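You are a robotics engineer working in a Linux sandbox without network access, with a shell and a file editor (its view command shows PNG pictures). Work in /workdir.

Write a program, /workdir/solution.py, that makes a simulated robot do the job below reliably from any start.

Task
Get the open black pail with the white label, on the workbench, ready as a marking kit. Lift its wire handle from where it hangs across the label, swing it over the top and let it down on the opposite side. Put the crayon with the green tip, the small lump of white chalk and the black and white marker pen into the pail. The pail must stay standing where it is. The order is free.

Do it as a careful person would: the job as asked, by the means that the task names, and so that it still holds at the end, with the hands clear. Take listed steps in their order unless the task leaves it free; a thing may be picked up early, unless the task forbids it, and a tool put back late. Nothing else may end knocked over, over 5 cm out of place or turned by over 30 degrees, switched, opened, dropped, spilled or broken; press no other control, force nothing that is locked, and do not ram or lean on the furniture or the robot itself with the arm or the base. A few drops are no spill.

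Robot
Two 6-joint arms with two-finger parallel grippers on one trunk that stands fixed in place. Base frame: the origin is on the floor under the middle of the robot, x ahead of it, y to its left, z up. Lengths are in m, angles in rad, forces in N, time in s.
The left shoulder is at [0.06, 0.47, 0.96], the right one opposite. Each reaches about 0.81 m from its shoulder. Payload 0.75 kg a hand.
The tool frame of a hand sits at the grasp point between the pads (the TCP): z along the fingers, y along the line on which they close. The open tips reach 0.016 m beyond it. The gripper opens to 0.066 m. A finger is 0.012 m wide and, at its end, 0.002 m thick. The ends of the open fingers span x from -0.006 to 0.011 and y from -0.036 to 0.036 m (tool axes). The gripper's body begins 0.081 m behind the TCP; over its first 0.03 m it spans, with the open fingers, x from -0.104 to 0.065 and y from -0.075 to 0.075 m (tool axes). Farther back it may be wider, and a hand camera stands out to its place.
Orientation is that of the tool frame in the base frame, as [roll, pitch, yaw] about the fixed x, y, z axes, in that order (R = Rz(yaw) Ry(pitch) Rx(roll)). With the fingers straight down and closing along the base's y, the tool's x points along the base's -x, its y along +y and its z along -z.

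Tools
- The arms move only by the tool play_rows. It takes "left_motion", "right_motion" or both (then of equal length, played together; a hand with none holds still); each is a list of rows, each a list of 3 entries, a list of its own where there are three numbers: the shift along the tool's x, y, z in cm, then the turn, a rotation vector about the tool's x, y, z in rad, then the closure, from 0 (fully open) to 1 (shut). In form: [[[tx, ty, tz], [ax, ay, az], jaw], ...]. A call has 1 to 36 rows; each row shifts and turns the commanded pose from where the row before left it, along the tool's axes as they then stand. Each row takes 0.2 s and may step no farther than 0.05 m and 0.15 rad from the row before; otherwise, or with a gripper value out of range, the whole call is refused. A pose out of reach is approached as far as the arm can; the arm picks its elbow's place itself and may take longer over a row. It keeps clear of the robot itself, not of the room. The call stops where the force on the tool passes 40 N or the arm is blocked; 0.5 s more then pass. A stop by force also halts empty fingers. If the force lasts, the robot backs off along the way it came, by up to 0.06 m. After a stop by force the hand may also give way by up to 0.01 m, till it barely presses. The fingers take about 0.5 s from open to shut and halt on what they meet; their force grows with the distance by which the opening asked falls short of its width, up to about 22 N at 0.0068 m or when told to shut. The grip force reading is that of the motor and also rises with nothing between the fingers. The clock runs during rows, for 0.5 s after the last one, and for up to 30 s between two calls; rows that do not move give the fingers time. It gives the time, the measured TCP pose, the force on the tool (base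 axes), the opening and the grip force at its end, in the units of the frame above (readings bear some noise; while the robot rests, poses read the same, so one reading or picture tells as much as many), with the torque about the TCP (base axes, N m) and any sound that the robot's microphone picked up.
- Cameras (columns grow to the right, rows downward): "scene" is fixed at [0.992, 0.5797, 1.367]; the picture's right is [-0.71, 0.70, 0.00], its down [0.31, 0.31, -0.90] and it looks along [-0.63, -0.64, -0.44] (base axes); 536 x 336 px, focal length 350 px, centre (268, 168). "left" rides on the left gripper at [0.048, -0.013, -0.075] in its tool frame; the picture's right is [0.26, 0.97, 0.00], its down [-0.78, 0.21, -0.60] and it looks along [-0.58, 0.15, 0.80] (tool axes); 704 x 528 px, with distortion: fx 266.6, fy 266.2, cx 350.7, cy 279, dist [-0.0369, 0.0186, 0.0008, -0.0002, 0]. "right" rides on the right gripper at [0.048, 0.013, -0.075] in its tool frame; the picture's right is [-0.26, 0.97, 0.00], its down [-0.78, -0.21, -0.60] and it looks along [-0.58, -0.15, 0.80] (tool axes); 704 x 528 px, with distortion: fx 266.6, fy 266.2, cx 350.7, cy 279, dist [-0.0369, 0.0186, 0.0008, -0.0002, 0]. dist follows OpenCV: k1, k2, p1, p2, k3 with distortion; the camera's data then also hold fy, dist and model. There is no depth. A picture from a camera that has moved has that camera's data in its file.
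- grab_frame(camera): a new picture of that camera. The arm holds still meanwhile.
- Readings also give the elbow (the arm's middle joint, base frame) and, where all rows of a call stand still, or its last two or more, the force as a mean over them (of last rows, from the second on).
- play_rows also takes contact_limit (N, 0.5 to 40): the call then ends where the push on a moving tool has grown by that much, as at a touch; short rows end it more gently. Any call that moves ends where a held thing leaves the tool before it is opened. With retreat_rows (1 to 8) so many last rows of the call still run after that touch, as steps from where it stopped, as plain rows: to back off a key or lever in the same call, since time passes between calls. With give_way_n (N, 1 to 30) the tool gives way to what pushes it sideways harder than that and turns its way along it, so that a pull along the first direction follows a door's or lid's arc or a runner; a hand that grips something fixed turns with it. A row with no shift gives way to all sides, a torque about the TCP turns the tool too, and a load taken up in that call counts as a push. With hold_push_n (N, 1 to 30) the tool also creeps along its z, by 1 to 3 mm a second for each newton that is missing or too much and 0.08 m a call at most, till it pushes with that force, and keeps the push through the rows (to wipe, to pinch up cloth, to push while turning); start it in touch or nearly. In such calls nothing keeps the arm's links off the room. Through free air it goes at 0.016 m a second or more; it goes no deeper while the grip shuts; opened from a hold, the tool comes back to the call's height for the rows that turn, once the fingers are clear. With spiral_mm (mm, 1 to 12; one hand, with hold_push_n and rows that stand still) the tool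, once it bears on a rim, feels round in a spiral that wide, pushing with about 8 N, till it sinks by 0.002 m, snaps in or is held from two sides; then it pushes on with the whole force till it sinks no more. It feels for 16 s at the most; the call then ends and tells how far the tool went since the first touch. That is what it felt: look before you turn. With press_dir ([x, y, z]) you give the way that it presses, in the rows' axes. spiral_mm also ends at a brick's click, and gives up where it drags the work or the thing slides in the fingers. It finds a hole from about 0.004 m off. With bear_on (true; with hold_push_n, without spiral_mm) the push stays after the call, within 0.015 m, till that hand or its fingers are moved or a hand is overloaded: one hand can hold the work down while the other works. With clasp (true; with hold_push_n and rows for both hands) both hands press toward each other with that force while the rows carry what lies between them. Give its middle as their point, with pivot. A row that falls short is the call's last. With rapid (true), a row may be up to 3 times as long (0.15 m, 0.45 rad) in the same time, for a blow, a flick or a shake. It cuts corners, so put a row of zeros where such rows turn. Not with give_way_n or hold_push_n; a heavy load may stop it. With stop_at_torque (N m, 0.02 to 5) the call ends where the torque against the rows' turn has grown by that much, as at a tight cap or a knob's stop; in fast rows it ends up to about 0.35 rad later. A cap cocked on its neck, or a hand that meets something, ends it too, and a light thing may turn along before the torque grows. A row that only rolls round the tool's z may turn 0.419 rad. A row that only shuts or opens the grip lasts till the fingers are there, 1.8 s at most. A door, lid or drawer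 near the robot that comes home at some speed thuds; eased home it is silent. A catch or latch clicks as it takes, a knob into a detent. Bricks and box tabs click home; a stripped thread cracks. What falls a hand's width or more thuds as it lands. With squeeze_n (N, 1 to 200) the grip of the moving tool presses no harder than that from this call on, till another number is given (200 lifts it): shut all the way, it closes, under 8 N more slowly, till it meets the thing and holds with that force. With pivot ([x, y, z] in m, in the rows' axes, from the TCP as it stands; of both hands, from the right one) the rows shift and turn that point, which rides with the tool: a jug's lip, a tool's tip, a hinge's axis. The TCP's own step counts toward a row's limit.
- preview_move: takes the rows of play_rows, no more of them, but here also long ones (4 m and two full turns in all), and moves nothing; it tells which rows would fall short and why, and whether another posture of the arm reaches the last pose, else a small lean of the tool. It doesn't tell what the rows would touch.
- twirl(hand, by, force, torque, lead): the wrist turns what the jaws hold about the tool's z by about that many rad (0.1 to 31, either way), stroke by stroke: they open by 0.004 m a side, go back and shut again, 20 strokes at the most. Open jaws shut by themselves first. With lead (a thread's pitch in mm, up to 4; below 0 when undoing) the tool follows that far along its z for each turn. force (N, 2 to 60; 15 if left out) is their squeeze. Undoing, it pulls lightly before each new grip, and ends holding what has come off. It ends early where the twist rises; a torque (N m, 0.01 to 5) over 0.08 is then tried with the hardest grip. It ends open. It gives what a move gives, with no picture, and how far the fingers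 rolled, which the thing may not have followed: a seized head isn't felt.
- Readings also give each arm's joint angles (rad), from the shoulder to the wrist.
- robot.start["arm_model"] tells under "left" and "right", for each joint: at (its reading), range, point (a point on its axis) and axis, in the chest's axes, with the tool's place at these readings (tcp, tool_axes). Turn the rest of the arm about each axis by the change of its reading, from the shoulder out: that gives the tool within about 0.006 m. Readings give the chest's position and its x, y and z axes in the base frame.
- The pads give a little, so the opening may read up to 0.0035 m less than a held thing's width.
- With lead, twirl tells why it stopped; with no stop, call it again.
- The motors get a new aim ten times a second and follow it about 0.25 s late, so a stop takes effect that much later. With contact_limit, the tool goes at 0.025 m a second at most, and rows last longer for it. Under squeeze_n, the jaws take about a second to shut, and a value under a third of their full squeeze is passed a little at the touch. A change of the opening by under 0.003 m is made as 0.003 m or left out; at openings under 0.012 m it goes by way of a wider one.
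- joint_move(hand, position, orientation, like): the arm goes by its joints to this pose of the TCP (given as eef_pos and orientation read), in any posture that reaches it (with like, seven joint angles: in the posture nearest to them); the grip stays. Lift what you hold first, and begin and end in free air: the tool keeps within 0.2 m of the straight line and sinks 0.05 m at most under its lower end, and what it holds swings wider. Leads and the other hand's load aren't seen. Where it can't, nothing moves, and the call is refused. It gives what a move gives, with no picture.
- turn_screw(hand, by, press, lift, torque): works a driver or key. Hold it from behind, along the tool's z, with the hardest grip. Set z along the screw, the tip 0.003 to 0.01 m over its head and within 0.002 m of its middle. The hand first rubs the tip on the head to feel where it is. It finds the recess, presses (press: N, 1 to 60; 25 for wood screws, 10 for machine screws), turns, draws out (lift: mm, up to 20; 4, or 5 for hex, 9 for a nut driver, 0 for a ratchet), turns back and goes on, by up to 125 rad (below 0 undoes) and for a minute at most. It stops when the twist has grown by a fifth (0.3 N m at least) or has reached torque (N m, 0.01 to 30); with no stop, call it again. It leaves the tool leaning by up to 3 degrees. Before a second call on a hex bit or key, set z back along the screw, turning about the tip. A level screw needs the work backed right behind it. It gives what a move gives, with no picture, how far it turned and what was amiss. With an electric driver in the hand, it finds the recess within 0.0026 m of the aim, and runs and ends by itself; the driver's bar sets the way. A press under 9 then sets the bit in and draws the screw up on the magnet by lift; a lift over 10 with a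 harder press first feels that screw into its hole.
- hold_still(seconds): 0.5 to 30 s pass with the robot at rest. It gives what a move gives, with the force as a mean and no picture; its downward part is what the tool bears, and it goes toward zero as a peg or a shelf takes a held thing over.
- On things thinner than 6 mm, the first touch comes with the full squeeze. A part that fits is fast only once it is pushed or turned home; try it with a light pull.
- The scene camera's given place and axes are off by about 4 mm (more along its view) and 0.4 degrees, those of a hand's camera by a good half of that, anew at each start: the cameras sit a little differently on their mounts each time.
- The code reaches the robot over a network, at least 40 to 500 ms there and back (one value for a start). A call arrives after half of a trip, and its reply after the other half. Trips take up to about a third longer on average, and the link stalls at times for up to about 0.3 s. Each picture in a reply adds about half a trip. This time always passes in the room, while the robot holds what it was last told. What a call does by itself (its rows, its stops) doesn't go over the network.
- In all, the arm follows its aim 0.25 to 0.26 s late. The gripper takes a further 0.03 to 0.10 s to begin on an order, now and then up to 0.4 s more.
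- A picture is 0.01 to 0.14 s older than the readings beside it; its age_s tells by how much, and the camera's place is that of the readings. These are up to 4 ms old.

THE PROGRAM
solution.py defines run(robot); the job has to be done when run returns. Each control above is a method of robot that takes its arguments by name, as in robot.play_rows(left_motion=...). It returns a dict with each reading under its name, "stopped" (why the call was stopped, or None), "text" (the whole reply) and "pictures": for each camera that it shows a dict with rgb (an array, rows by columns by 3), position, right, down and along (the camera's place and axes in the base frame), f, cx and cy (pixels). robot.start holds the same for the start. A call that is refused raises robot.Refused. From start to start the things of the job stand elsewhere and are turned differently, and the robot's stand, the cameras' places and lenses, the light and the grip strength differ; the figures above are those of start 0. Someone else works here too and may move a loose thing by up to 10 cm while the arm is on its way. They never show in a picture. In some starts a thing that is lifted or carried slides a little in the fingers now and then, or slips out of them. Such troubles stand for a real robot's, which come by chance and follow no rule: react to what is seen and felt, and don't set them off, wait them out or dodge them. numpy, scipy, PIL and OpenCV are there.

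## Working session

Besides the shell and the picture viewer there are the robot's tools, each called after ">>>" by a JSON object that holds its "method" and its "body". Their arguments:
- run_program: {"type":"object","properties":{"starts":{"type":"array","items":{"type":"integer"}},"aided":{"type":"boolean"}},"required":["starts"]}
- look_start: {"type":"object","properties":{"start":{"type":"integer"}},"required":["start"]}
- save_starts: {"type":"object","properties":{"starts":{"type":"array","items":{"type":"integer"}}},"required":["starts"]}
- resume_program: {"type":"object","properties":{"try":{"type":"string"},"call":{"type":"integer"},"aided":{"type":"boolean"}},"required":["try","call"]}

Start 0 reads:
clock: 0.0
left_eef_pos: [0.2658, 0.1164, 1.1651]
left_orientation: [3.133, -0.007, 3.14]
left_ft_force: [0.2, 1.4, 0.3]
left_moment: [0.03, 0.0, 0.03]
left_width: 0.066
left_grasp_force: 0.0
left_joint angles: [1.044, 0.291, 0.0, 0.815, 0.002, 2.047, 1.042]
left_elbow: [0.1321, 0.3461, 1.2301]
right_eef_pos: [0.2658, -0.1171, 1.1647]
right_orientation: [-3.133, -0.005, -3.14]
right_ft_force: [-0.7, -0.1, -0.3]
right_moment: [0.07, -0.01, 0.03]
right_width: 0.066
right_grasp_force: 0.1
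right_joint angles: [1.042, 0.288, 0.0, 0.822, 0.002, 2.044, 1.04]
right_elbow: [0.1321, -0.3469, 1.2311]
chest position: [0.0, -0.0, 0.96]
chest axes: [[1.0, 0.0, 0.0], [0.0, 1.0, 0.0], [0.0, 0.0, 1.0]]
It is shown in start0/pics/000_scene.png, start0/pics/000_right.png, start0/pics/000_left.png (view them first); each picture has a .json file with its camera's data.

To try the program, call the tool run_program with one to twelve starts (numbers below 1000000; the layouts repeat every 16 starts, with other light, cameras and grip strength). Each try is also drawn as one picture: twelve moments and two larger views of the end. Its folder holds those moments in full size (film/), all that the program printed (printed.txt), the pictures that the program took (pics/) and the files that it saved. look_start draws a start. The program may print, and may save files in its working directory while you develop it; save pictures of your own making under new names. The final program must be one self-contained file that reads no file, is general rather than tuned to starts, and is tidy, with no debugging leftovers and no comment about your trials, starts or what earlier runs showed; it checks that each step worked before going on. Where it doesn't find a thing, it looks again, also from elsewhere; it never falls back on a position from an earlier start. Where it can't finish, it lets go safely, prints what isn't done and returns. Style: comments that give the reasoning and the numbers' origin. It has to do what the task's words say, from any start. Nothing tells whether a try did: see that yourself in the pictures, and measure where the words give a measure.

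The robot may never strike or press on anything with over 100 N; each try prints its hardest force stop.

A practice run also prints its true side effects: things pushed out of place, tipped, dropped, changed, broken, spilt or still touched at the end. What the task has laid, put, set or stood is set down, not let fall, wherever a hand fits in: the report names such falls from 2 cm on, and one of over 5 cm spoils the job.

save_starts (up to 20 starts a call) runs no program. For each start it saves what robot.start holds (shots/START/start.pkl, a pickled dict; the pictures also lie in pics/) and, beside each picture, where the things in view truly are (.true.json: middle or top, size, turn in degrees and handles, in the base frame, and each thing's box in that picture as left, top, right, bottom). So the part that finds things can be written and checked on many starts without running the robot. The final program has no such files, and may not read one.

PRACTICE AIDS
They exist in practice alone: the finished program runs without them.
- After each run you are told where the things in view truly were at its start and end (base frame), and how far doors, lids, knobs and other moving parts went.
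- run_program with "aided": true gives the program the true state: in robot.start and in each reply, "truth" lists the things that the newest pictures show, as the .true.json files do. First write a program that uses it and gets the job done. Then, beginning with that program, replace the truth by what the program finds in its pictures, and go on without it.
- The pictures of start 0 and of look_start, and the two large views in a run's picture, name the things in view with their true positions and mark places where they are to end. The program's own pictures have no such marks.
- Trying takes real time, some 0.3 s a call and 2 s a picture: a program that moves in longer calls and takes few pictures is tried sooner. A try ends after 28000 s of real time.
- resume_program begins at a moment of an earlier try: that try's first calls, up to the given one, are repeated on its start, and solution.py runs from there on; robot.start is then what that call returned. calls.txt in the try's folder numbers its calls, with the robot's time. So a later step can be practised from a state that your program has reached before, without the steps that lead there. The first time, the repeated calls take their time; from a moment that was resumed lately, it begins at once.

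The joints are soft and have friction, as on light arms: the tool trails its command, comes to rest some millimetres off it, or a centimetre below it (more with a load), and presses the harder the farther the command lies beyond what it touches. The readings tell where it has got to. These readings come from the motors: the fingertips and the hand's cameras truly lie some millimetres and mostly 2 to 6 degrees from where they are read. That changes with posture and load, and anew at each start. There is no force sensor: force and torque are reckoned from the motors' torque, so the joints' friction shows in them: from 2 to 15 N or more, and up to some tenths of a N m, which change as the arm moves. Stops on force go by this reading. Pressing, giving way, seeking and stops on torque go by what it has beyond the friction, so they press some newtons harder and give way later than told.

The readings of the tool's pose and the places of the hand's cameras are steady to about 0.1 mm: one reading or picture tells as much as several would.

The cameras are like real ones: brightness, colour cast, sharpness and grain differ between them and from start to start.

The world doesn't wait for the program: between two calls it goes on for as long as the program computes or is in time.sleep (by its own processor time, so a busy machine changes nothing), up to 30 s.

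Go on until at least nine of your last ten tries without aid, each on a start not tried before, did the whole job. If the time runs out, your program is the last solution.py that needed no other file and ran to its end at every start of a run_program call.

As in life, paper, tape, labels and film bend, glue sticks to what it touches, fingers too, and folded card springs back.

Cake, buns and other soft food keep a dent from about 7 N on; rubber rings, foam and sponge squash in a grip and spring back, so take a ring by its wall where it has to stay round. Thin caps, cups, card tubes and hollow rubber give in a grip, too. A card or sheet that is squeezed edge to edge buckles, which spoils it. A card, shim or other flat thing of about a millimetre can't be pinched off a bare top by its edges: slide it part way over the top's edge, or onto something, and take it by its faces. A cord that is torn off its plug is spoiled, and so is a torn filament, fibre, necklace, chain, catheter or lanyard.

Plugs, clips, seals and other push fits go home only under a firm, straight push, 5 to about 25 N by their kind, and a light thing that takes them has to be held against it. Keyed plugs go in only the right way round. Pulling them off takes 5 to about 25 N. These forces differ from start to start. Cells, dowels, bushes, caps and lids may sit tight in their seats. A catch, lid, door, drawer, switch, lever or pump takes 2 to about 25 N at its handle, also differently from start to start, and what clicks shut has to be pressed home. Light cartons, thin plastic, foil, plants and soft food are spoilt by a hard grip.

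```bash
cd /workdir; ls -laR . | head -50; cat start0/pics/*.json; nproc; free -g; python3 -c "import cv2, scipy, numpy; print(cv2.__version__, scipy.__version__, numpy.__version__)"
```

```text
.:
total 16
drwxr-xr-x  4 agent agent 4096 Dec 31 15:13 .
drwxr-xr-x 22 root  root  4096 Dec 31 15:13 ..
drwxr-xr-x  2 agent agent 4096 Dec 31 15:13 pics
drwxr-xr-x  3 agent agent 4096 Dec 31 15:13 start0

./pics:
total 8
drwxr-xr-x 2 agent agent 4096 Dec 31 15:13 .
drwxr-xr-x 4 agent agent 4096 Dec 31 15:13 ..

./start0:
total 12
drwxr-xr-x 3 agent agent 4096 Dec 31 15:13 .
drwxr-xr-x 4 agent agent 4096 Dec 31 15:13 ..
drwxr-xr-x 2 agent agent 4096 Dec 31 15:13 pics

./start0/pics:
total 1208
drwxr-xr-x 2 agent agent   4096 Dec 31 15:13 .
drwxr-xr-x 3 agent agent   4096 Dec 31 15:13 ..
-rw-r--r-- 1 agent agent    274 Jan  1  1970 000_left.json
-rw-r--r-- 1 agent agent 443945 Jan  1  1970 000_left.png
-rw-r--r-- 1 agent agent    279 Jan  1  1970 000_right.json
-rw-r--r-- 1 agent agent 485767 Jan  1  1970 000_right.png
-rw-r--r-- 1 agent agent    196 Jan  1  1970 000_scene.json
-rw-r--r-- 1 agent agent 280169 Jan  1  1970 000_scene.png
{"position": [0.2173, 0.1034, 1.2405], "right": [-0.2548, 0.9669, 0.01], "down": [0.7798, 0.1994, 0.5933], "along": [0.5717, 0.159, -0.8049], "f": 266.6, "cx": 350.7, "cy": 279.0, "fy": 266.2, "dist": [-0.0369, 0.0186, 0.0008, -0.0002, 0], "model": "radial", "age_s": 0.102}{"position": [0.2178, -0.1043, 1.2388], "right": [0.2546, 0.967, -0.0104], "down": [0.7796, -0.1988, 0.5939], "along": [0.5722, -0.1594, -0.8044], "f": 266.6, "cx": 350.7, "cy": 279.0, "fy": 266.2, "dist": [-0.0369, 0.0186, 0.0008, -0.0002, 0], "model": "radial", "age_s": 0.089}{"position": [0.992, 0.5797, 1.367], "right": [-0.7115, 0.7027, 0.0], "down": [0.3061, 0.3099, -0.9002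], "along": [-0.6325, -0.6404, -0.4356], "f": 350.3, "cx": 268.0, "cy": 168.0, "age_s": 0.111}2
               total        used        free      shared  buff/cache   available
Mem:               3           0           3           0           0           3
Swap:              0           0           0
4.12.0 1.16.1 2.3.5
```

View /workdir/start0/pics/000_scene.png

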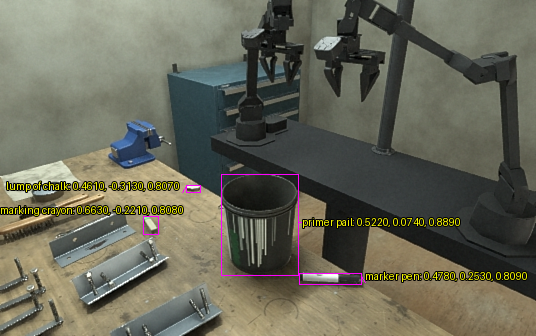

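View /workdir/start0/pics/000_right.png

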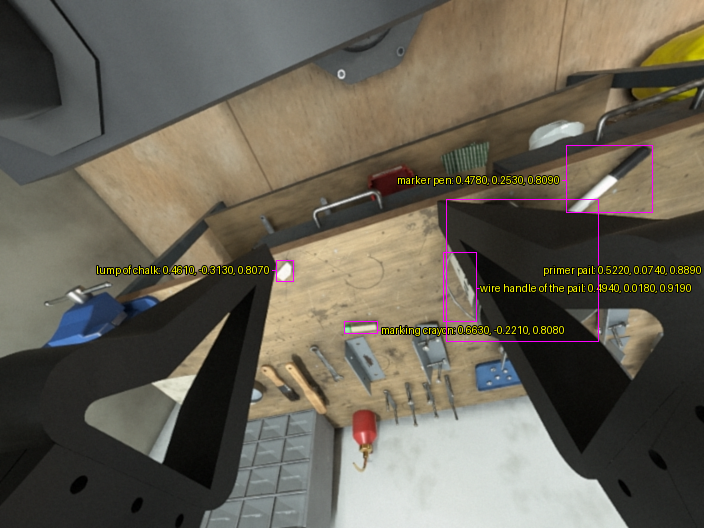

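View /workdir/start0/pics/000_left.png

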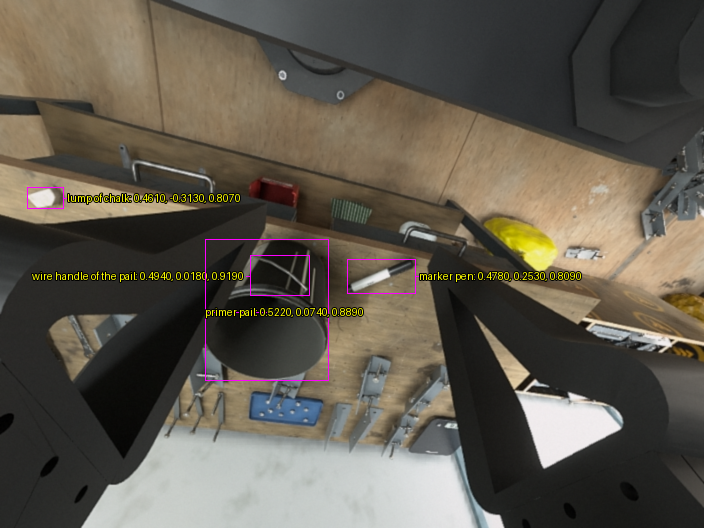

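>>> {"method": "save_starts", "body": {"starts": [0,1,2,3,4,5,6,7,8,9,10,11,12,13,14,15]}}

```text
shots/0: start.pkl, pics/000_scene.true.json, pics/000_right.true.json, pics/000_left.true.json
shots/1: start.pkl, pics/000_scene.true.json, pics/000_right.true.json, pics/000_left.true.json
shots/2: start.pkl, pics/000_scene.true.json, pics/000_right.true.json, pics/000_left.true.json
shots/3: start.pkl, pics/000_scene.true.json, pics/000_right.true.json, pics/000_left.true.json
shots/4: start.pkl, pics/000_scene.true.json, pics/000_right.true.json, pics/000_left.true.json
shots/5: start.pkl, pics/000_scene.true.json, pics/000_right.true.json, pics/000_left.true.json
shots/6: start.pkl, pics/000_scene.true.json, pics/000_right.true.json, pics/000_left.true.json
shots/7: start.pkl, pics/000_scene.true.json, pics/000_right.true.json, pics/000_left.true.json
shots/8: start.pkl, pics/000_scene.true.json, pics/000_right.true.json, pics/000_left.true.json
shots/9: start.pkl, pics/000_scene.true.json, pics/000_right.true.json, pics/000_left.true.json
shots/10: start.pkl, pics/000_scene.true.json, pics/000_right.true.json, pics/000_left.true.json
shots/11: start.pkl, pics/000_scene.true.json, pics/000_right.true.json, pics/000_left.true.json
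shots/12: start.pkl, pics/000_scene.true.json, pics/000_right.true.json, pics/000_left.true.json
shots/13: start.pkl, pics/000_scene.true.json, pics/000_right.true.json, pics/000_left.true.json
shots/14: start.pkl, pics/000_scene.true.json, pics/000_right.true.json, pics/000_left.true.json
shots/15: start.pkl, pics/000_scene.true.json, pics/000_right.true.json, pics/000_left.true.json
```

```bash
cd /workdir; ls shots/0 shots/0/pics; cat shots/0/pics/*.true.json; python3 -c "
import pickle,numpy as np
d=pickle.load(open('shots/0/start.pkl','rb'))
def show(d,p=''):
    for k,v in d.items():
        if isinstance(v,dict): print(p,k); show(v,p+'  ')
        elif isinstance(v,np.ndarray) and v.size>20: print(p,k,v.shape,v.dtype)
        else: print(p,k,repr(v))
show(d)
"
```

```text
shots/0:
pics
start.pkl

shots/0/pics:
000_left.json
000_left.png
000_left.true.json
000_right.json
000_right.png
000_right.true.json
000_scene.json
000_scene.png
000_scene.true.json
{"time_s": 0.0, "things": [{"name": "wire handle of the pail", "centre": [0.494, 0.018, 0.919], "moves": "turns", "axis": [-0.89, 0.45, 0.0], "pivot": [0.522, 0.074, 0.949], "now": -0.0, "shut_open": [0.0, 170.0], "box": [250, 255, 309, 295]}, {"name": "marking crayon", "centre": [0.663, -0.221, 0.808], "size": [0.076, 0.019, 0.016], "yaw": 81.0, "tilt": 0, "foot_top_z": [0.8, 0.816]}, {"name": "primer pail", "centre": [0.522, 0.074, 0.889], "size": [0.17, 0.166, 0.178], "yaw": 90.0, "tilt": 0, "foot_top_z": [0.8, 0.978], "box": [205, 239, 328, 380]}, {"name": "lump of chalk", "centre": [0.461, -0.313, 0.807], "size": [0.046, 0.025, 0.014], "yaw": -55.0, "tilt": 0, "foot_top_z": [0.8, 0.814], "box": [27, 187, 63, 208]}, {"name": "marker pen", "centre": [0.478, 0.253, 0.809], "size": [0.135, 0.02, 0.018], "yaw": 131.0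, "tilt": 0, "foot_top_z": [0.8, 0.818], "box": [347, 259, 415, 293]}]}{"time_s": 0.0, "things": [{"name": "wire handle of the pail", "centre": [0.494, 0.018, 0.919], "moves": "turns", "axis": [-0.89, 0.45, 0.0], "pivot": [0.522, 0.074, 0.949], "now": -0.0, "shut_open": [0.0, 170.0], "box": [443, 252, 476, 321]}, {"name": "marking crayon", "centre": [0.663, -0.221, 0.808], "size": [0.076, 0.019, 0.016], "yaw": 81.0, "tilt": 0, "foot_top_z": [0.8, 0.816], "box": [344, 321, 377, 333]}, {"name": "primer pail", "centre": [0.522, 0.074, 0.889], "size": [0.17, 0.166, 0.178], "yaw": 90.0, "tilt": 0, "foot_top_z": [0.8, 0.978], "box": [446, 199, 598, 341]}, {"name": "lump of chalk", "centre": [0.461, -0.313, 0.807], "size": [0.046, 0.025, 0.014], "yaw": -55.0, "tilt": 0, "foot_top_z": [0.8, 0.814], "box": [276, 260, 293, 281]}, {"name": "marker pen", "centre": [0.478, 0.253, 0.809], "size": [0.135, 0.02, 0.018], "yaw": 131.0, "tilt": 0, "foot_top_z": [0.8, 0.818], "box": [566, 145, 652, 212]}]}{"time_s": 0.0, "things": [{"name": "wire handle of the pail", "centre": [0.494, 0.018, 0.919], "moves": "turns", "axis": [-0.89, 0.45, 0.0], "pivot": [0.522, 0.074, 0.949], "now": -0.0, "shut_open": [0.0, 170.0]}, {"name": "marking crayon", "centre": [0.663, -0.221, 0.808], "size": [0.076, 0.019, 0.016], "yaw": 81.0, "tilt": 0, "foot_top_z": [0.8, 0.816], "box": [143, 216, 158, 234]}, {"name": "primer pail", "centre": [0.522, 0.074, 0.889], "size": [0.17, 0.166, 0.178], "yaw": 90.0, "tilt": 0, "foot_top_z": [0.8, 0.978], "box": [221, 174, 298, 275]}, {"name": "lump of chalk", "centre": [0.461, -0.313, 0.807], "size": [0.046, 0.025, 0.014], "yaw": -55.0, "tilt": 0, "foot_top_z": [0.8, 0.814], "box": [186, 185, 200, 192]}, {"name": "marker pen", "centre": [0.478, 0.253, 0.809], "size": [0.135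, 0.02, 0.018], "yaw": 131.0, "tilt": 0, "foot_top_z": [0.8, 0.818], "box": [299, 273, 361, 284]}]} stopped None
 text 'clock: 0.0\nleft_eef_pos: [0.2658, 0.1164, 1.1651]\nleft_orientation: [3.133, -0.007, 3.14]\nleft_ft_force: [0.2, 1.4, 0.3]\nleft_moment: [0.03, 0.0, 0.03]\nleft_width: 0.066\nleft_grasp_force: 0.0\nleft_joint angles: [1.044, 0.291, 0.0, 0.815, 0.002, 2.047, 1.042]\nleft_elbow: [0.1321, 0.3461, 1.2301]\nright_eef_pos: [0.2658, -0.1171, 1.1647]\nright_orientation: [-3.133, -0.005, -3.14]\nright_ft_force: [-0.7, -0.1, -0.3]\nright_moment: [0.07, -0.01, 0.03]\nright_width: 0.066\nright_grasp_force: 0.1\nright_joint angles: [1.042, 0.288, 0.0, 0.822, 0.002, 2.044, 1.04]\nright_elbow: [0.1321, -0.3469, 1.2311]\nchest position: [0.0, -0.0, 0.96]\nchest axes: [[1.0, 0.0, 0.0], [0.0, 1.0, 0.0], [0.0, 0.0, 1.0]]'
 clock 0.0
 left_eef_pos [0.2658, 0.1164, 1.1651]
 left_orientation [3.133, -0.007, 3.14]
 left_ft_force [0.2, 1.4, 0.3]
 left_moment [0.03, 0.0, 0.03]
 left_width 0.066
 left_grasp_force 0.0
 left_joint angles [1.044, 0.291, 0.0, 0.815, 0.002, 2.047, 1.042]
 left_elbow [0.1321, 0.3461, 1.2301]
 right_eef_pos [0.2658, -0.1171, 1.1647]
 right_orientation [-3.133, -0.005, -3.14]
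 right_ft_force [-0.7, -0.1, -0.3]
 right_moment [0.07, -0.01, 0.03]
 right_width 0.066
 right_grasp_force 0.1
 right_joint angles [1.042, 0.288, 0.0, 0.822, 0.002, 2.044, 1.04]
 right_elbow [0.1321, -0.3469, 1.2311]
 chest position [0.0, -0.0, 0.96]
 chest axes [[1.0, 0.0, 0.0], [0.0, 1.0, 0.0], [0.0, 0.0, 1.0]]
 pictures
   scene
     position array([0.992 , 0.5797, 1.367 ])
     right array([-0.7115,  0.7027,  0.    ])
     down array([ 0.3061,  0.3099, -0.9002])
     along array([-0.6325, -0.6404, -0.4356])
     f 350.3
     cx 268.0
     cy 168.0
     age_s 0.111
     rgb (336, 536, 3) uint8
   right
     position array([ 0.2178, -0.1043,  1.2388])
     right array([ 0.2546,  0.967 , -0.0104])
     down array([ 0.7796, -0.1988,  0.5939])
     along array([ 0.5722, -0.1594, -0.8044])
     f 266.6
     cx 350.7
     cy 279.0
     fy 266.2
     dist array([-0.0369,  0.0186,  0.0008, -0.0002,  0.    ])
     model 'radial'
     age_s 0.089
     rgb (528, 704, 3) uint8
   left
     position array([0.2173, 0.1034, 1.2405])
     right array([-0.2548,  0.9669,  0.01  ])
     down array([0.7798, 0.1994, 0.5933])
     along array([ 0.5717,  0.159 , -0.8049])
     f 266.6
     cx 350.7
     cy 279.0
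     fy 266.2
     dist array([-0.0369,  0.0186,  0.0008, -0.0002,  0.    ])
     model 'radial'
     age_s 0.102
     rgb (528, 704, 3) uint8
 arm_model
   left
     at [1.04318, 0.29112, 0.0, 0.81437, 0.00209, 2.04745, 1.04179]
     range [[-3.05433, 3.05433], [-1.81514, 1.22173], [0.0, 0.0], [0.03491, 3.10669], [-3.05433, 3.05433], [-1.8326, 2.19911], [-3.05433, 3.05433]]
     point [[0.06, 0.47, -0.048], [0.06, 0.47, 0.0], [0.06, 0.47, 0.0], [0.1321, 0.3463, 0.2703], [0.2221, 0.1919, 0.36], [0.2671, 0.1146, 0.4049], [0.2663, 0.1156, 0.3001]]
     axis [[0.0, 0.0, -1.0], [0.864, 0.5034, 0.0], [0.0, 0.0, 0.0], [0.864, 0.5034, 0.0], [-0.4499, 0.7722, -0.4487], [0.8645, 0.5026, -0.0019], [0.0073, -0.0089, 0.9999]]
     slides [False, False, False, False, False, False, False]
     tcp [0.2657, 0.1164, 0.2051]
     tool_axes [[-1.0, 0.0015, 0.0065], [0.0016, 1.0, 0.0089], [-0.0065, 0.0089, -0.9999]]
   right
     at [1.04231, 0.28711, 0.0, 0.8224, 0.00122, 2.04291, 1.04074]
     range [[-3.05433, 3.05433], [-1.81514, 1.22173], [0.0, 0.0], [0.03491, 3.10669], [-3.05433, 3.05433], [-1.8326, 2.19911], [-3.05433, 3.05433]]
     point [[0.06, -0.47, -0.0481], [0.06, -0.47, 0.0], [0.06, -0.47, 0.0], [0.1316, -0.3473, 0.2709], [0.2219, -0.1926, 0.3599], [0.2671, -0.1153, 0.4044], [0.2664, -0.1162, 0.2997]]
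     axis [[0.0, 0.0, 1.0], [-0.8636, 0.5042, 0.0], [0.0, 0.0, 0.0], [-0.8636, 0.5042, 0.0], [0.4515, 0.7733, 0.4451], [-0.8639, 0.5037, 0.0011], [-0.0064, -0.0088, -0.9999]]
     slides [False, False, False, False, False, False, False]
     tcp [0.2659, -0.1171, 0.2047]
     tool_axes [[-1.0, -0.0014, 0.0057], [-0.0014, 1.0, -0.0088], [-0.0057, -0.0088, -0.9999]]
```

```bash
cd /workdir; python3 -c "
import json,pickle,numpy as np
for s in range(16):
    T={}
    for c in ['scene','left','right']:
        for t in json.load(open(f'shots/{s}/pics/000_{c}.true.json'))['things']:
            T.setdefault(t['name'],t)
    d=pickle.load(open(f'shots/{s}/start.pkl','rb'))
    print(s, 'cam',d['pictures']['scene']['position'],d['pictures']['scene']['along'],d['pictures']['scene']['f'], d['pictures']['scene']['rgb'].shape,'L',d['left_eef_pos'],'chest',d['chest position'])
    for n,t in T.items():
        t=dict(t); t.pop('box',0); t.pop('name')
        print('   ',n,t)
"
python3 -c "
import pickle,numpy as np,cv2
for c in ['scene','left','right']:
    ims=[pickle.load(open(f'/workdir/shots/{s}/start.pkl','rb'))['pictures'][c]['rgb'] for s in range(16)]
    if c=='scene':
        ims=[cv2.resize(i,(536,336)) for i in ims]
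        m=np.vstack([np.hstack(ims[i*4:i*4+4]) for i in range(4)])
        cv2.imwrite('/workdir/m_scene.png',m[:,:,::-1])
    else:
        m=np.vstack([np.hstack([cv2.resize(x,(528,396)) for x in ims[i*4:i*4+4]]) for i in range(4)])
        cv2.imwrite(f'/workdir/m_{c}.png',m[:,:,::-1])
"
```

```text
0 cam [0.992  0.5797 1.367 ] [-0.6325 -0.6404 -0.4356] 350.3 (336, 536, 3) L [0.2658, 0.1164, 1.1651] chest [0.0, -0.0, 0.96]
    wire handle of the pail {'centre': [0.494, 0.018, 0.919], 'moves': 'turns', 'axis': [-0.89, 0.45, 0.0], 'pivot': [0.522, 0.074, 0.949], 'now': -0.0, 'shut_open': [0.0, 170.0]}
    marking crayon {'centre': [0.663, -0.221, 0.808], 'size': [0.076, 0.019, 0.016], 'yaw': 81.0, 'tilt': 0, 'foot_top_z': [0.8, 0.816]}
    primer pail {'centre': [0.522, 0.074, 0.889], 'size': [0.17, 0.166, 0.178], 'yaw': 90.0, 'tilt': 0, 'foot_top_z': [0.8, 0.978]}
    lump of chalk {'centre': [0.461, -0.313, 0.807], 'size': [0.046, 0.025, 0.014], 'yaw': -55.0, 'tilt': 0, 'foot_top_z': [0.8, 0.814]}
    marker pen {'centre': [0.478, 0.253, 0.809], 'size': [0.135, 0.02, 0.018], 'yaw': 131.0, 'tilt': 0, 'foot_top_z': [0.8, 0.818]}
1 cam [ 0.9018 -0.8057  1.3925] [-0.5596  0.7227 -0.4057] 384.9 (336, 536, 3) L [0.291, 0.2027, 1.1657] chest [0.0, -0.0001, 0.9601]
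    wire handle of the pail {'centre': [0.387, 0.158, 0.919], 'moves': 'turns', 'axis': [0.43, 0.9, 0.0], 'pivot': [0.444, 0.131, 0.949], 'now': -0.0, 'shut_open': [0.0, 170.0]}
    marking crayon {'centre': [0.565, -0.264, 0.808], 'size': [0.076, 0.019, 0.016], 'yaw': 78.0, 'tilt': 0, 'foot_top_z': [0.8, 0.816]}
    primer pail {'centre': [0.444, 0.131, 0.889], 'size': [0.17, 0.166, 0.178], 'yaw': 1.0, 'tilt': 0, 'foot_top_z': [0.8, 0.978]}
    lump of chalk {'centre': [0.609, -0.062, 0.807], 'size': [0.046, 0.025, 0.014], 'yaw': -75.0, 'tilt': 0, 'foot_top_z': [0.8, 0.814]}
    marker pen {'centre': [0.56, 0.377, 0.809], 'size': [0.135, 0.02, 0.018], 'yaw': 110.0, 'tilt': 0, 'foot_top_z': [0.8, 0.818]}
    vice jaw {'centre': [0.385, -0.65, 0.87], 'moves': 'slides', 'axis': [-1.0, 0.0, 0.0], 'now': -0.0, 'shut_open': [0.0, 0.08]}
    vice screw bar {'centre': [0.31, -0.65, 0.846], 'handles': [[0.308, -0.65, 0.846]], 'moves': 'turns', 'axis': [1.0, 0.0, 0.0], 'pivot': [0.326, -0.65, 0.846], 'now': -0.0, 'shut_open': [0.0, 200.0]}
2 cam [0.9049 0.7098 1.273 ] [-0.5948 -0.728  -0.3409] 324.2 (336, 536, 3) L [0.3086, 0.1748, 1.1651] chest [0.0002, 0.0001, 0.9599]
    wire handle of the pail {'centre': [0.412, 0.022, 0.919], 'moves': 'turns', 'axis': [-0.36, 0.93, 0.0], 'pivot': [0.47, 0.045, 0.949], 'now': -0.0, 'shut_open': [0.0, 170.0]}
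    marking crayon {'centre': [0.532, -0.122, 0.808], 'size': [0.076, 0.019, 0.016], 'yaw': 1.0, 'tilt': 0, 'foot_top_z': [0.8, 0.816]}
    primer pail {'centre': [0.47, 0.045, 0.889], 'size': [0.17, 0.166, 0.178], 'yaw': 48.0, 'tilt': 0, 'foot_top_z': [0.8, 0.978]}
    lump of chalk {'centre': [0.504, -0.181, 0.807], 'size': [0.046, 0.025, 0.014], 'yaw': -137.0, 'tilt': 0, 'foot_top_z': [0.8, 0.814]}
    marker pen {'centre': [0.54, 0.29, 0.809], 'size': [0.135, 0.02, 0.018], 'yaw': 8.0, 'tilt': 0, 'foot_top_z': [0.8, 0.818]}
3 cam [ 0.6215 -0.7909  1.3328] [-0.2275  0.8904 -0.3943] 341.1 (336, 536, 3) L [0.2784, 0.0849, 1.164] chest [-0.0, -0.0, 0.96]
    wire handle of the pail {'centre': [0.409, 0.036, 0.919], 'moves': 'turns', 'axis': [0.63, 0.77, 0.0], 'pivot': [0.457, -0.004, 0.949], 'now': -0.0, 'shut_open': [0.0, 170.0]}
    marking crayon {'centre': [0.578, -0.256, 0.808], 'size': [0.076, 0.019, 0.016], 'yaw': -169.0, 'tilt': 0, 'foot_top_z': [0.8, 0.816]}
    primer pail {'centre': [0.457, -0.004, 0.889], 'size': [0.17, 0.166, 0.178], 'yaw': -13.0, 'tilt': 0, 'foot_top_z': [0.8, 0.978]}
    lump of chalk {'centre': [0.595, -0.172, 0.807], 'size': [0.046, 0.025, 0.014], 'yaw': -139.0, 'tilt': 0, 'foot_top_z': [0.8, 0.814]}
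    marker pen {'centre': [0.58, 0.36, 0.809], 'size': [0.135, 0.02, 0.018], 'yaw': 137.0, 'tilt': 0, 'foot_top_z': [0.8, 0.818]}
4 cam [ 0.692  -0.9505  1.239 ] [-0.3736  0.9012 -0.2197] 451.7 (336, 536, 3) L [0.2689, 0.1097, 1.1643] chest [0.0001, 0.0, 0.9601]
    wire handle of the pail {'centre': [0.5, 0.038, 0.919], 'moves': 'turns', 'axis': [-0.35, -0.94, 0.0], 'pivot': [0.441, 0.06, 0.949], 'now': -0.0, 'shut_open': [0.0, 170.0]}
    marking crayon {'centre': [0.498, -0.152, 0.808], 'size': [0.076, 0.019, 0.016], 'yaw': -39.0, 'tilt': 0, 'foot_top_z': [0.8, 0.816]}
    primer pail {'centre': [0.441, 0.06, 0.889], 'size': [0.17, 0.166, 0.178], 'yaw': -174.0, 'tilt': 0, 'foot_top_z': [0.8, 0.978]}
    lump of chalk {'centre': [0.365, -0.259, 0.807], 'size': [0.046, 0.025, 0.014], 'yaw': 170.0, 'tilt': 0, 'foot_top_z': [0.8, 0.814]}
    marker pen {'centre': [0.505, 0.382, 0.809], 'size': [0.135, 0.02, 0.018], 'yaw': -164.0, 'tilt': 0, 'foot_top_z': [0.8, 0.818]}
    vice jaw {'centre': [0.335, -0.65, 0.87], 'moves': 'slides', 'axis': [-1.0, 0.0, 0.0], 'now': -0.0, 'shut_open': [0.0, 0.08]}
    vice screw bar {'centre': [0.26, -0.65, 0.846], 'handles': [[0.258, -0.65, 0.846]], 'moves': 'turns', 'axis': [1.0, 0.0, 0.0], 'pivot': [0.276, -0.65, 0.846], 'now': -0.0, 'shut_open': [0.0, 200.0]}
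5 cam [ 0.7114 -0.7284  1.3851] [-0.4061  0.7799 -0.4763] 322.2 (336, 536, 3) L [0.2728, 0.1, 1.1647] chest [-0.0, -0.0, 0.96]
    wire handle of the pail {'centre': [0.388, 0.021, 0.919], 'moves': 'turns', 'axis': [0.89, 0.45, 0.0], 'pivot': [0.416, -0.035, 0.949], 'now': -0.0, 'shut_open': [0.0, 170.0]}
    marking crayon {'centre': [0.524, -0.307, 0.808], 'size': [0.076, 0.019, 0.016], 'yaw': 162.0, 'tilt': 0, 'foot_top_z': [0.8, 0.816]}
    primer pail {'centre': [0.416, -0.035, 0.889], 'size': [0.17, 0.166, 0.178], 'yaw': -36.0, 'tilt': 0, 'foot_top_z': [0.8, 0.978]}
    lump of chalk {'centre': [0.386, -0.301, 0.807], 'size': [0.046, 0.025, 0.014], 'yaw': 169.0, 'tilt': 0, 'foot_top_z': [0.8, 0.814]}
    marker pen {'centre': [0.472, 0.318, 0.809], 'size': [0.135, 0.02, 0.018], 'yaw': 92.0, 'tilt': 0, 'foot_top_z': [0.8, 0.818]}
6 cam [ 0.889  -0.6117  1.2752] [-0.6644  0.6678 -0.3356] 333.5 (336, 536, 3) L [0.2657, 0.1173, 1.1647] chest [0.0, -0.0001, 0.96]
    wire handle of the pail {'centre': [0.43, 0.102, 0.919], 'moves': 'turns', 'axis': [0.8, -0.6, 0.0], 'pivot': [0.393, 0.052, 0.949], 'now': -0.0, 'shut_open': [0.0, 170.0]}
    marking crayon {'centre': [0.471, -0.272, 0.808], 'size': [0.076, 0.019, 0.016], 'yaw': -99.0, 'tilt': 0, 'foot_top_z': [0.8, 0.816]}
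    primer pail {'centre': [0.393, 0.052, 0.889], 'size': [0.17, 0.166, 0.178], 'yaw': -100.0, 'tilt': 0, 'foot_top_z': [0.8, 0.978]}
    lump of chalk {'centre': [0.307, -0.156, 0.807], 'size': [0.046, 0.025, 0.014], 'yaw': -60.0, 'tilt': 0, 'foot_top_z': [0.8, 0.814]}
    marker pen {'centre': [0.369, 0.348, 0.809], 'size': [0.135, 0.02, 0.018], 'yaw': -118.0, 'tilt': 0, 'foot_top_z': [0.8, 0.818]}
    M8 nut {'centre': [0.576, -0.087, 0.857], 'size': [0.015, 0.013, 0.006], 'yaw': 4.0, 'tilt': 21, 'foot_top_z': [0.852, 0.863]}
7 cam [ 0.4693 -0.8002  1.3777] [-0.1655  0.877  -0.4511] 335.7 (336, 536, 3) L [0.2704, 0.1058, 1.1643] chest [-0.0, -0.0001, 0.9599]
    wire handle of the pail {'centre': [0.475, 0.054, 0.919], 'moves': 'turns', 'axis': [0.89, -0.46, 0.0], 'pivot': [0.446, -0.002, 0.949], 'now': -0.0, 'shut_open': [0.0, 170.0]}
    marking crayon {'centre': [0.446, -0.265, 0.808], 'size': [0.076, 0.019, 0.016], 'yaw': -99.0, 'tilt': 0, 'foot_top_z': [0.8, 0.816]}
    primer pail {'centre': [0.446, -0.002, 0.889], 'size': [0.17, 0.166, 0.178], 'yaw': -91.0, 'tilt': 0, 'foot_top_z': [0.8, 0.978]}
    lump of chalk {'centre': [0.506, -0.173, 0.807], 'size': [0.046, 0.025, 0.014], 'yaw': 5.0, 'tilt': 0, 'foot_top_z': [0.8, 0.814]}
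    marker pen {'centre': [0.548, 0.428, 0.809], 'size': [0.135, 0.02, 0.018], 'yaw': 115.0, 'tilt': 0, 'foot_top_z': [0.8, 0.818]}
8 cam [ 0.602  -0.9485  1.3367] [-0.2733  0.9027 -0.3323] 415.0 (336, 536, 3) L [0.2774, 0.2197, 1.1658] chest [0.0, 0.0001, 0.96]
    wire handle of the pail {'centre': [0.401, 0.085, 0.919], 'moves': 'turns', 'axis': [-0.86, 0.51, 0.0], 'pivot': [0.433, 0.139, 0.949], 'now': -0.0, 'shut_open': [0.0, 170.0]}
    marking crayon {'centre': [0.456, -0.265, 0.808], 'size': [0.076, 0.019, 0.016], 'yaw': -151.0, 'tilt': 0, 'foot_top_z': [0.8, 0.816]}
    primer pail {'centre': [0.433, 0.139, 0.889], 'size': [0.17, 0.166, 0.178], 'yaw': 86.0, 'tilt': 0, 'foot_top_z': [0.8, 0.978]}
    lump of chalk {'centre': [0.392, -0.021, 0.807], 'size': [0.046, 0.025, 0.014], 'yaw': 50.0, 'tilt': 0, 'foot_top_z': [0.8, 0.814]}
    marker pen {'centre': [0.503, 0.372, 0.809], 'size': [0.135, 0.02, 0.018], 'yaw': 157.0, 'tilt': 0, 'foot_top_z': [0.8, 0.818]}
    vice jaw {'centre': [0.335, -0.65, 0.87], 'moves': 'slides', 'axis': [-1.0, 0.0, 0.0], 'now': -0.0, 'shut_open': [0.0, 0.08]}
    vice screw bar {'centre': [0.26, -0.65, 0.846], 'handles': [[0.258, -0.65, 0.846]], 'moves': 'turns', 'axis': [1.0, 0.0, 0.0], 'pivot': [0.276, -0.65, 0.846], 'now': -0.0, 'shut_open': [0.0, 200.0]}
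9 cam [ 0.7931 -0.7384  1.3623] [-0.4494  0.7761 -0.4424] 329.7 (336, 536, 3) L [0.2727, 0.1009, 1.1642] chest [-0.0, -0.0001, 0.96]
    wire handle of the pail {'centre': [0.531, 0.016, 0.919], 'moves': 'turns', 'axis': [0.88, -0.48, 0.0], 'pivot': [0.501, -0.039, 0.949], 'now': -0.0, 'shut_open': [0.0, 170.0]}
    marking crayon {'centre': [0.56, -0.292, 0.808], 'size': [0.076, 0.019, 0.016], 'yaw': 121.0, 'tilt': 0, 'foot_top_z': [0.8, 0.816]}
    primer pail {'centre': [0.501, -0.039, 0.889], 'size': [0.17, 0.166, 0.178], 'yaw': -92.0, 'tilt': 0, 'foot_top_z': [0.8, 0.978]}
    lump of chalk {'centre': [0.496, -0.17, 0.807], 'size': [0.046, 0.025, 0.014], 'yaw': -17.0, 'tilt': 0, 'foot_top_z': [0.8, 0.814]}
    marker pen {'centre': [0.539, 0.149, 0.809], 'size': [0.135, 0.02, 0.018], 'yaw': -91.0, 'tilt': 0, 'foot_top_z': [0.8, 0.818]}
10 cam [0.2103 0.8002 1.3367] [ 0.2977 -0.88   -0.3701] 375.7 (336, 536, 3) L [0.2719, 0.1024, 1.1638] chest [0.0, -0.0, 0.9599]
    wire handle of the pail {'centre': [0.589, 0.044, 0.919], 'moves': 'turns', 'axis': [-0.61, -0.79, 0.0], 'pivot': [0.54, 0.082, 0.949], 'now': -0.0, 'shut_open': [0.0, 170.0]}
    marking crayon {'centre': [0.482, -0.104, 0.808], 'size': [0.076, 0.019, 0.016], 'yaw': -29.0, 'tilt': 0, 'foot_top_z': [0.8, 0.816]}
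    primer pail {'centre': [0.54, 0.082, 0.889], 'size': [0.17, 0.166, 0.178], 'yaw': 169.0, 'tilt': 0, 'foot_top_z': [0.8, 0.978]}
    lump of chalk {'centre': [0.477, -0.262, 0.807], 'size': [0.046, 0.025, 0.014], 'yaw': -180.0, 'tilt': 0, 'foot_top_z': [0.8, 0.814]}
    marker pen {'centre': [0.551, 0.262, 0.809], 'size': [0.135, 0.02, 0.018], 'yaw': -154.0, 'tilt': 0, 'foot_top_z': [0.8, 0.818]}
11 cam [ 0.9754 -0.6239  1.2775] [-0.6225  0.7193 -0.3085] 365.3 (336, 536, 3) L [0.2705, 0.1051, 1.1642] chest [0.0002, -0.0001, 0.9598]
    wire handle of the pail {'centre': [0.41, 0.027, 0.919], 'moves': 'turns', 'axis': [0.46, 0.89, 0.0], 'pivot': [0.466, -0.002, 0.949], 'now': -0.0, 'shut_open': [0.0, 170.0]}
    marking crayon {'centre': [0.449, -0.184, 0.808], 'size': [0.076, 0.019, 0.016], 'yaw': 132.0, 'tilt': 0, 'foot_top_z': [0.8, 0.816]}
    primer pail {'centre': [0.466, -0.002, 0.889], 'size': [0.17, 0.166, 0.178], 'yaw': 0.0, 'tilt': 0, 'foot_top_z': [0.8, 0.978]}
    lump of chalk {'centre': [0.469, -0.278, 0.807], 'size': [0.046, 0.025, 0.014], 'yaw': -55.0, 'tilt': 0, 'foot_top_z': [0.8, 0.814]}
    marker pen {'centre': [0.526, 0.357, 0.809], 'size': [0.135, 0.02, 0.018], 'yaw': 161.0, 'tilt': 0, 'foot_top_z': [0.8, 0.818]}
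12 cam [0.9463 0.6554 1.3464] [-0.6395 -0.6384 -0.4283] 324.1 (336, 536, 3) L [0.2574, 0.1336, 1.1647] chest [0.0, 0.0001, 0.9599]
    wire handle of the pail {'centre': [0.372, 0.1, 0.919], 'moves': 'turns', 'axis': [0.11, 0.99, 0.0], 'pivot': [0.434, 0.093, 0.949], 'now': -0.0, 'shut_open': [0.0, 170.0]}
    marking crayon {'centre': [0.441, -0.292, 0.808], 'size': [0.076, 0.019, 0.016], 'yaw': -61.0, 'tilt': 0, 'foot_top_z': [0.8, 0.816]}
    primer pail {'centre': [0.434, 0.093, 0.889], 'size': [0.17, 0.166, 0.178], 'yaw': 20.0, 'tilt': 0, 'foot_top_z': [0.8, 0.978]}
    lump of chalk {'centre': [0.541, -0.081, 0.807], 'size': [0.046, 0.025, 0.014], 'yaw': -22.0, 'tilt': 0, 'foot_top_z': [0.8, 0.814]}
    marker pen {'centre': [0.503, 0.323, 0.809], 'size': [0.135, 0.02, 0.018], 'yaw': 162.0, 'tilt': 0, 'foot_top_z': [0.8, 0.818]}
    vice jaw {'centre': [0.335, -0.7, 0.87], 'moves': 'slides', 'axis': [-1.0, 0.0, 0.0], 'now': -0.0, 'shut_open': [0.0, 0.08]}
    vice screw bar {'centre': [0.26, -0.7, 0.846], 'handles': [[0.258, -0.7, 0.846]], 'moves': 'turns', 'axis': [1.0, 0.0, 0.0], 'pivot': [0.276, -0.7, 0.846], 'now': -0.0, 'shut_open': [0.0, 200.0]}
13 cam [ 0.6538 -0.8723  1.201 ] [-0.2672  0.9298 -0.2531] 340.8 (336, 536, 3) L [0.2759, 0.0911, 1.1637] chest [0.0001, 0.0, 0.9599]
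    wire handle of the pail {'centre': [0.436, 0.034, 0.919], 'moves': 'turns', 'axis': [0.34, 0.94, 0.0], 'pivot': [0.495, 0.013, 0.949], 'now': -0.0, 'shut_open': [0.0, 170.0]}
    marking crayon {'centre': [0.591, -0.323, 0.808], 'size': [0.076, 0.019, 0.016], 'yaw': 144.0, 'tilt': 0, 'foot_top_z': [0.8, 0.816]}
    primer pail {'centre': [0.495, 0.013, 0.889], 'size': [0.17, 0.166, 0.178], 'yaw': 7.0, 'tilt': 0, 'foot_top_z': [0.8, 0.978]}
    lump of chalk {'centre': [0.526, -0.149, 0.807], 'size': [0.046, 0.025, 0.014], 'yaw': 24.0, 'tilt': 0, 'foot_top_z': [0.8, 0.814]}
    marker pen {'centre': [0.56, 0.271, 0.809], 'size': [0.135, 0.02, 0.018], 'yaw': 115.0, 'tilt': 0, 'foot_top_z': [0.8, 0.818]}
14 cam [ 0.4448 -0.8948  1.4211] [-0.0635  0.8747 -0.4805] 336.1 (336, 536, 3) L [0.2667, 0.1154, 1.1641] chest [0.0001, 0.0001, 0.9599]
    wire handle of the pail {'centre': [0.422, 0.085, 0.919], 'moves': 'turns', 'axis': [0.87, -0.49, 0.0], 'pivot': [0.391, 0.03, 0.949], 'now': -0.0, 'shut_open': [0.0, 170.0]}
    marking crayon {'centre': [0.538, -0.351, 0.808], 'size': [0.076, 0.019, 0.016], 'yaw': -114.0, 'tilt': 0, 'foot_top_z': [0.8, 0.816]}
    primer pail {'centre': [0.391, 0.03, 0.889], 'size': [0.17, 0.166, 0.178], 'yaw': -93.0, 'tilt': 0, 'foot_top_z': [0.8, 0.978]}
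    lump of chalk {'centre': [0.482, -0.161, 0.807], 'size': [0.046, 0.025, 0.014], 'yaw': 155.0, 'tilt': 0, 'foot_top_z': [0.8, 0.814]}
    marker pen {'centre': [0.534, 0.194, 0.809], 'size': [0.135, 0.02, 0.018], 'yaw': -52.0, 'tilt': 0, 'foot_top_z': [0.8, 0.818]}
15 cam [-0.6967  1.6954  1.4541] [ 0.5582 -0.8057 -0.198 ] 461.6 (336, 536, 3) L [0.2662, 0.1163, 1.1646] chest [0.0, -0.0001, 0.96]
    wire handle of the pail {'centre': [0.47, 0.1, 0.919], 'moves': 'turns', 'axis': [0.39, 0.92, 0.0], 'pivot': [0.528, 0.076, 0.949], 'now': -0.0, 'shut_open': [0.0, 170.0]}
    marking crayon {'centre': [0.554, -0.215, 0.808], 'size': [0.076, 0.019, 0.016], 'yaw': -168.0, 'tilt': 0, 'foot_top_z': [0.8, 0.816]}
    primer pail {'centre': [0.528, 0.076, 0.889], 'size': [0.17, 0.166, 0.178], 'yaw': 4.0, 'tilt': 0, 'foot_top_z': [0.8, 0.978]}
    lump of chalk {'centre': [0.5, -0.319, 0.807], 'size': [0.046, 0.025, 0.014], 'yaw': 57.0, 'tilt': 0, 'foot_top_z': [0.8, 0.814]}
    marker pen {'centre': [0.558, 0.2, 0.809], 'size': [0.135, 0.02, 0.018], 'yaw': -171.0, 'tilt': 0, 'foot_top_z': [0.8, 0.818]}
```

View /workdir/m_scene.png

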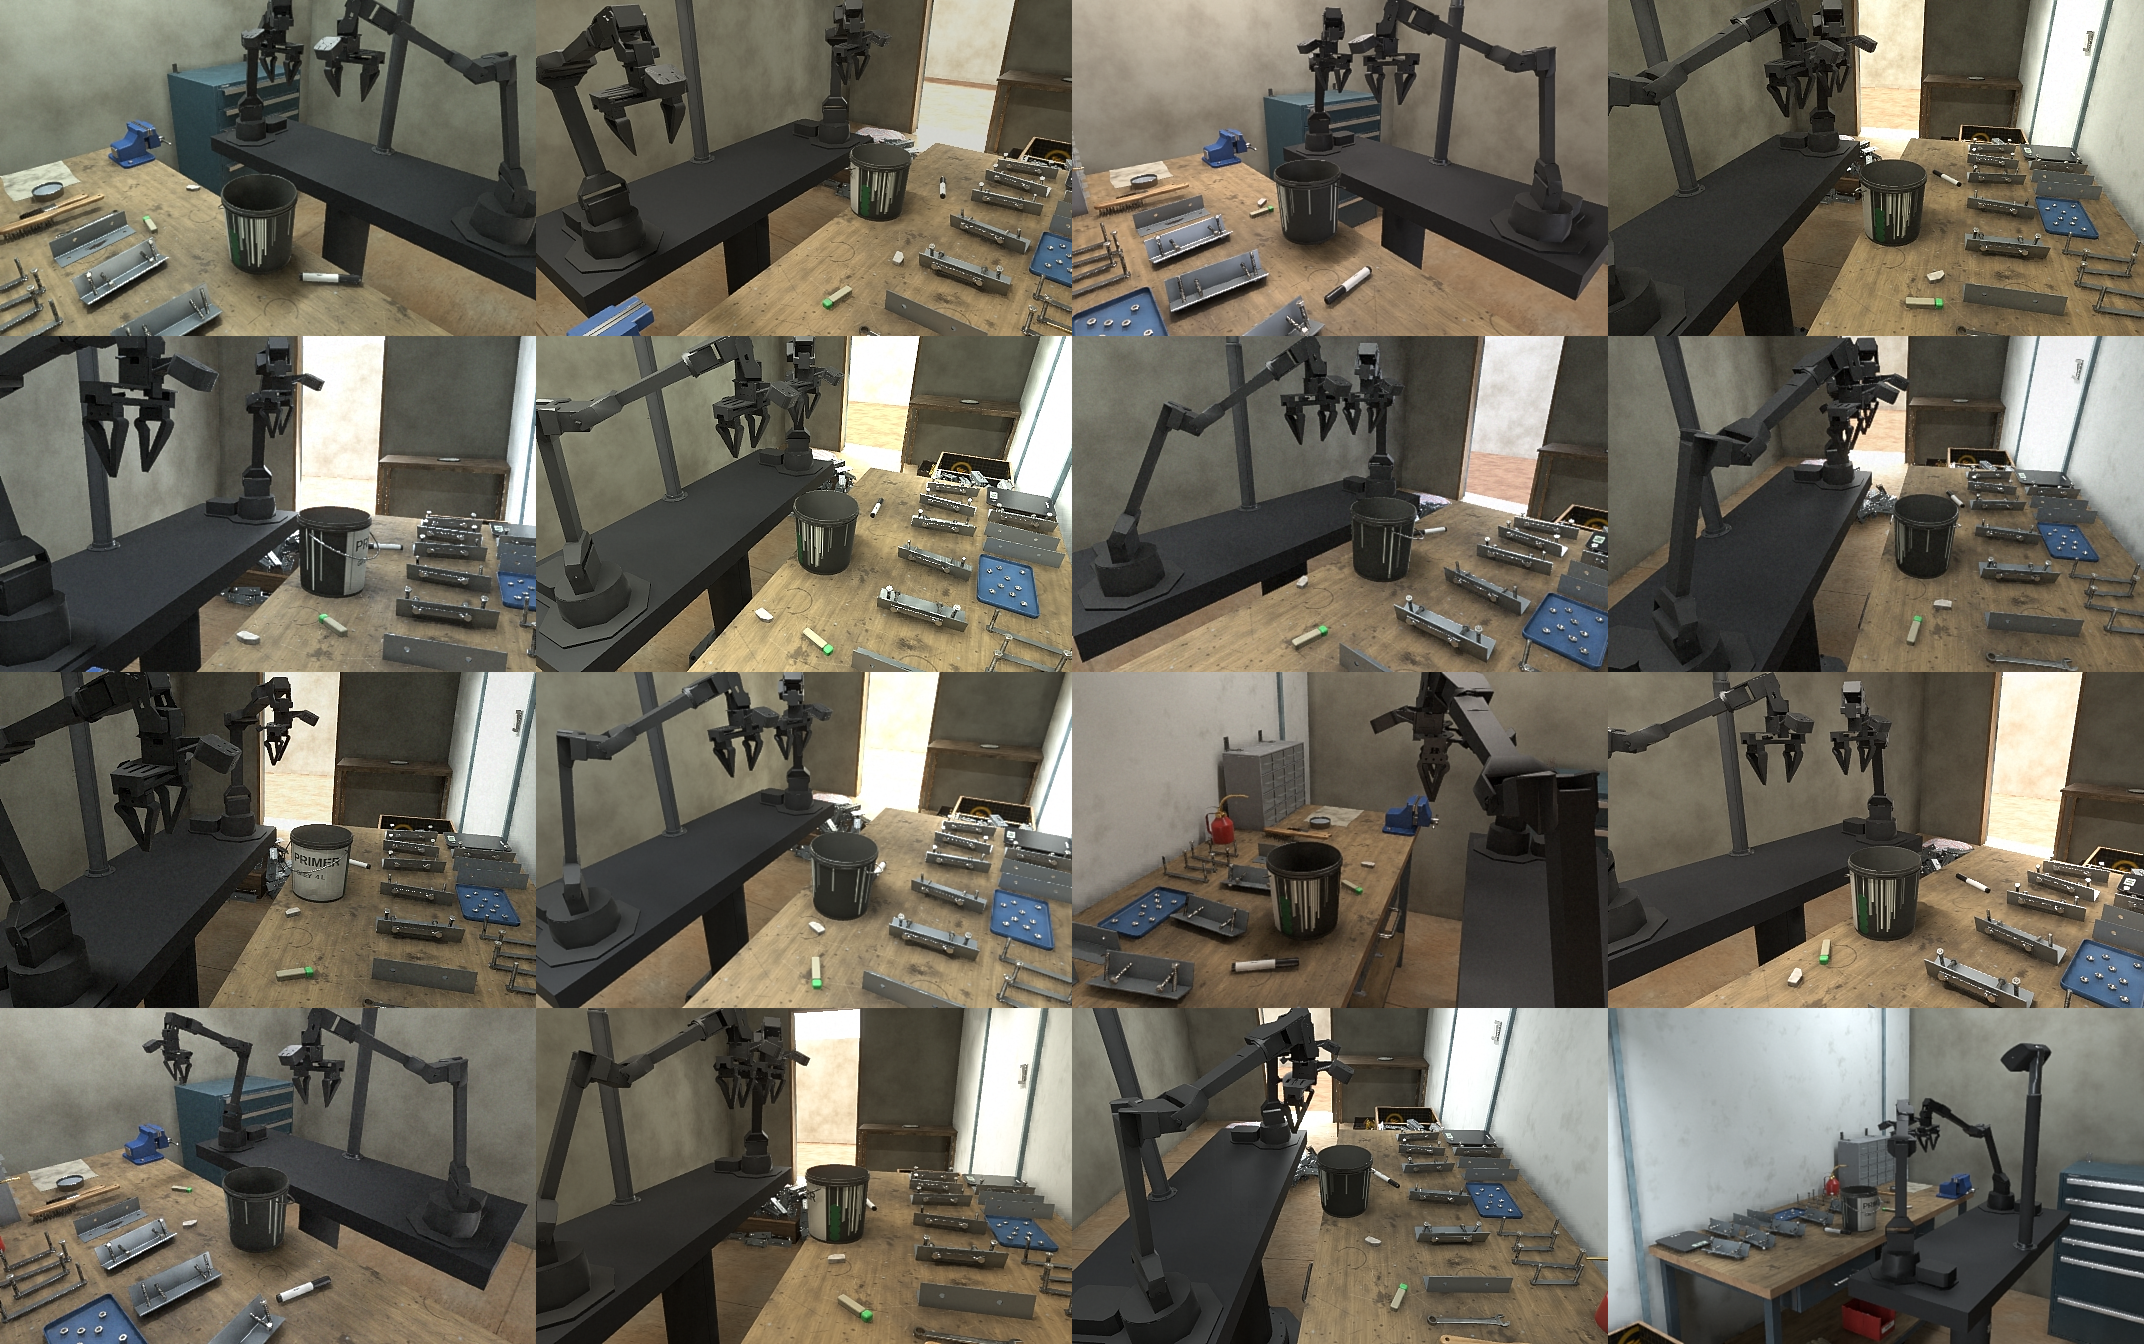

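```bash
cd /workdir; python3 -c "
import pickle,numpy as np,cv2,json
tiles=[]
for s,c in [(4,'scene'),(8,'scene'),(6,'scene'),(13,'scene'),(0,'left'),(2,'left'),(12,'left'),(13,'left')]:
    im=pickle.load(open(f'/workdir/shots/{s}/start.pkl','rb'))['pictures'][c]['rgb']
    t=[t for t in json.load(open(f'shots/{s}/pics/000_{c}.true.json'))['things'] if t['name']=='primer pail'][0]
    b=t['box']; cx=(b[0]+b[2])//2; cy=(b[1]+b[3])//2; r=int(max(b[2]-b[0],b[3]-b[1])*0.65)
    cr=cv2.getRectSubPix(im,(2*r,2*r),(cx,cy))
    tiles.append(cv2.resize(cr,(480,480),interpolation=cv2.INTER_CUBIC))
m=np.vstack([np.hstack(tiles[:4]),np.hstack(tiles[4:])])
cv2.imwrite('m_z.png',m[:,:,::-1])
"
```

```text
(no output)
```

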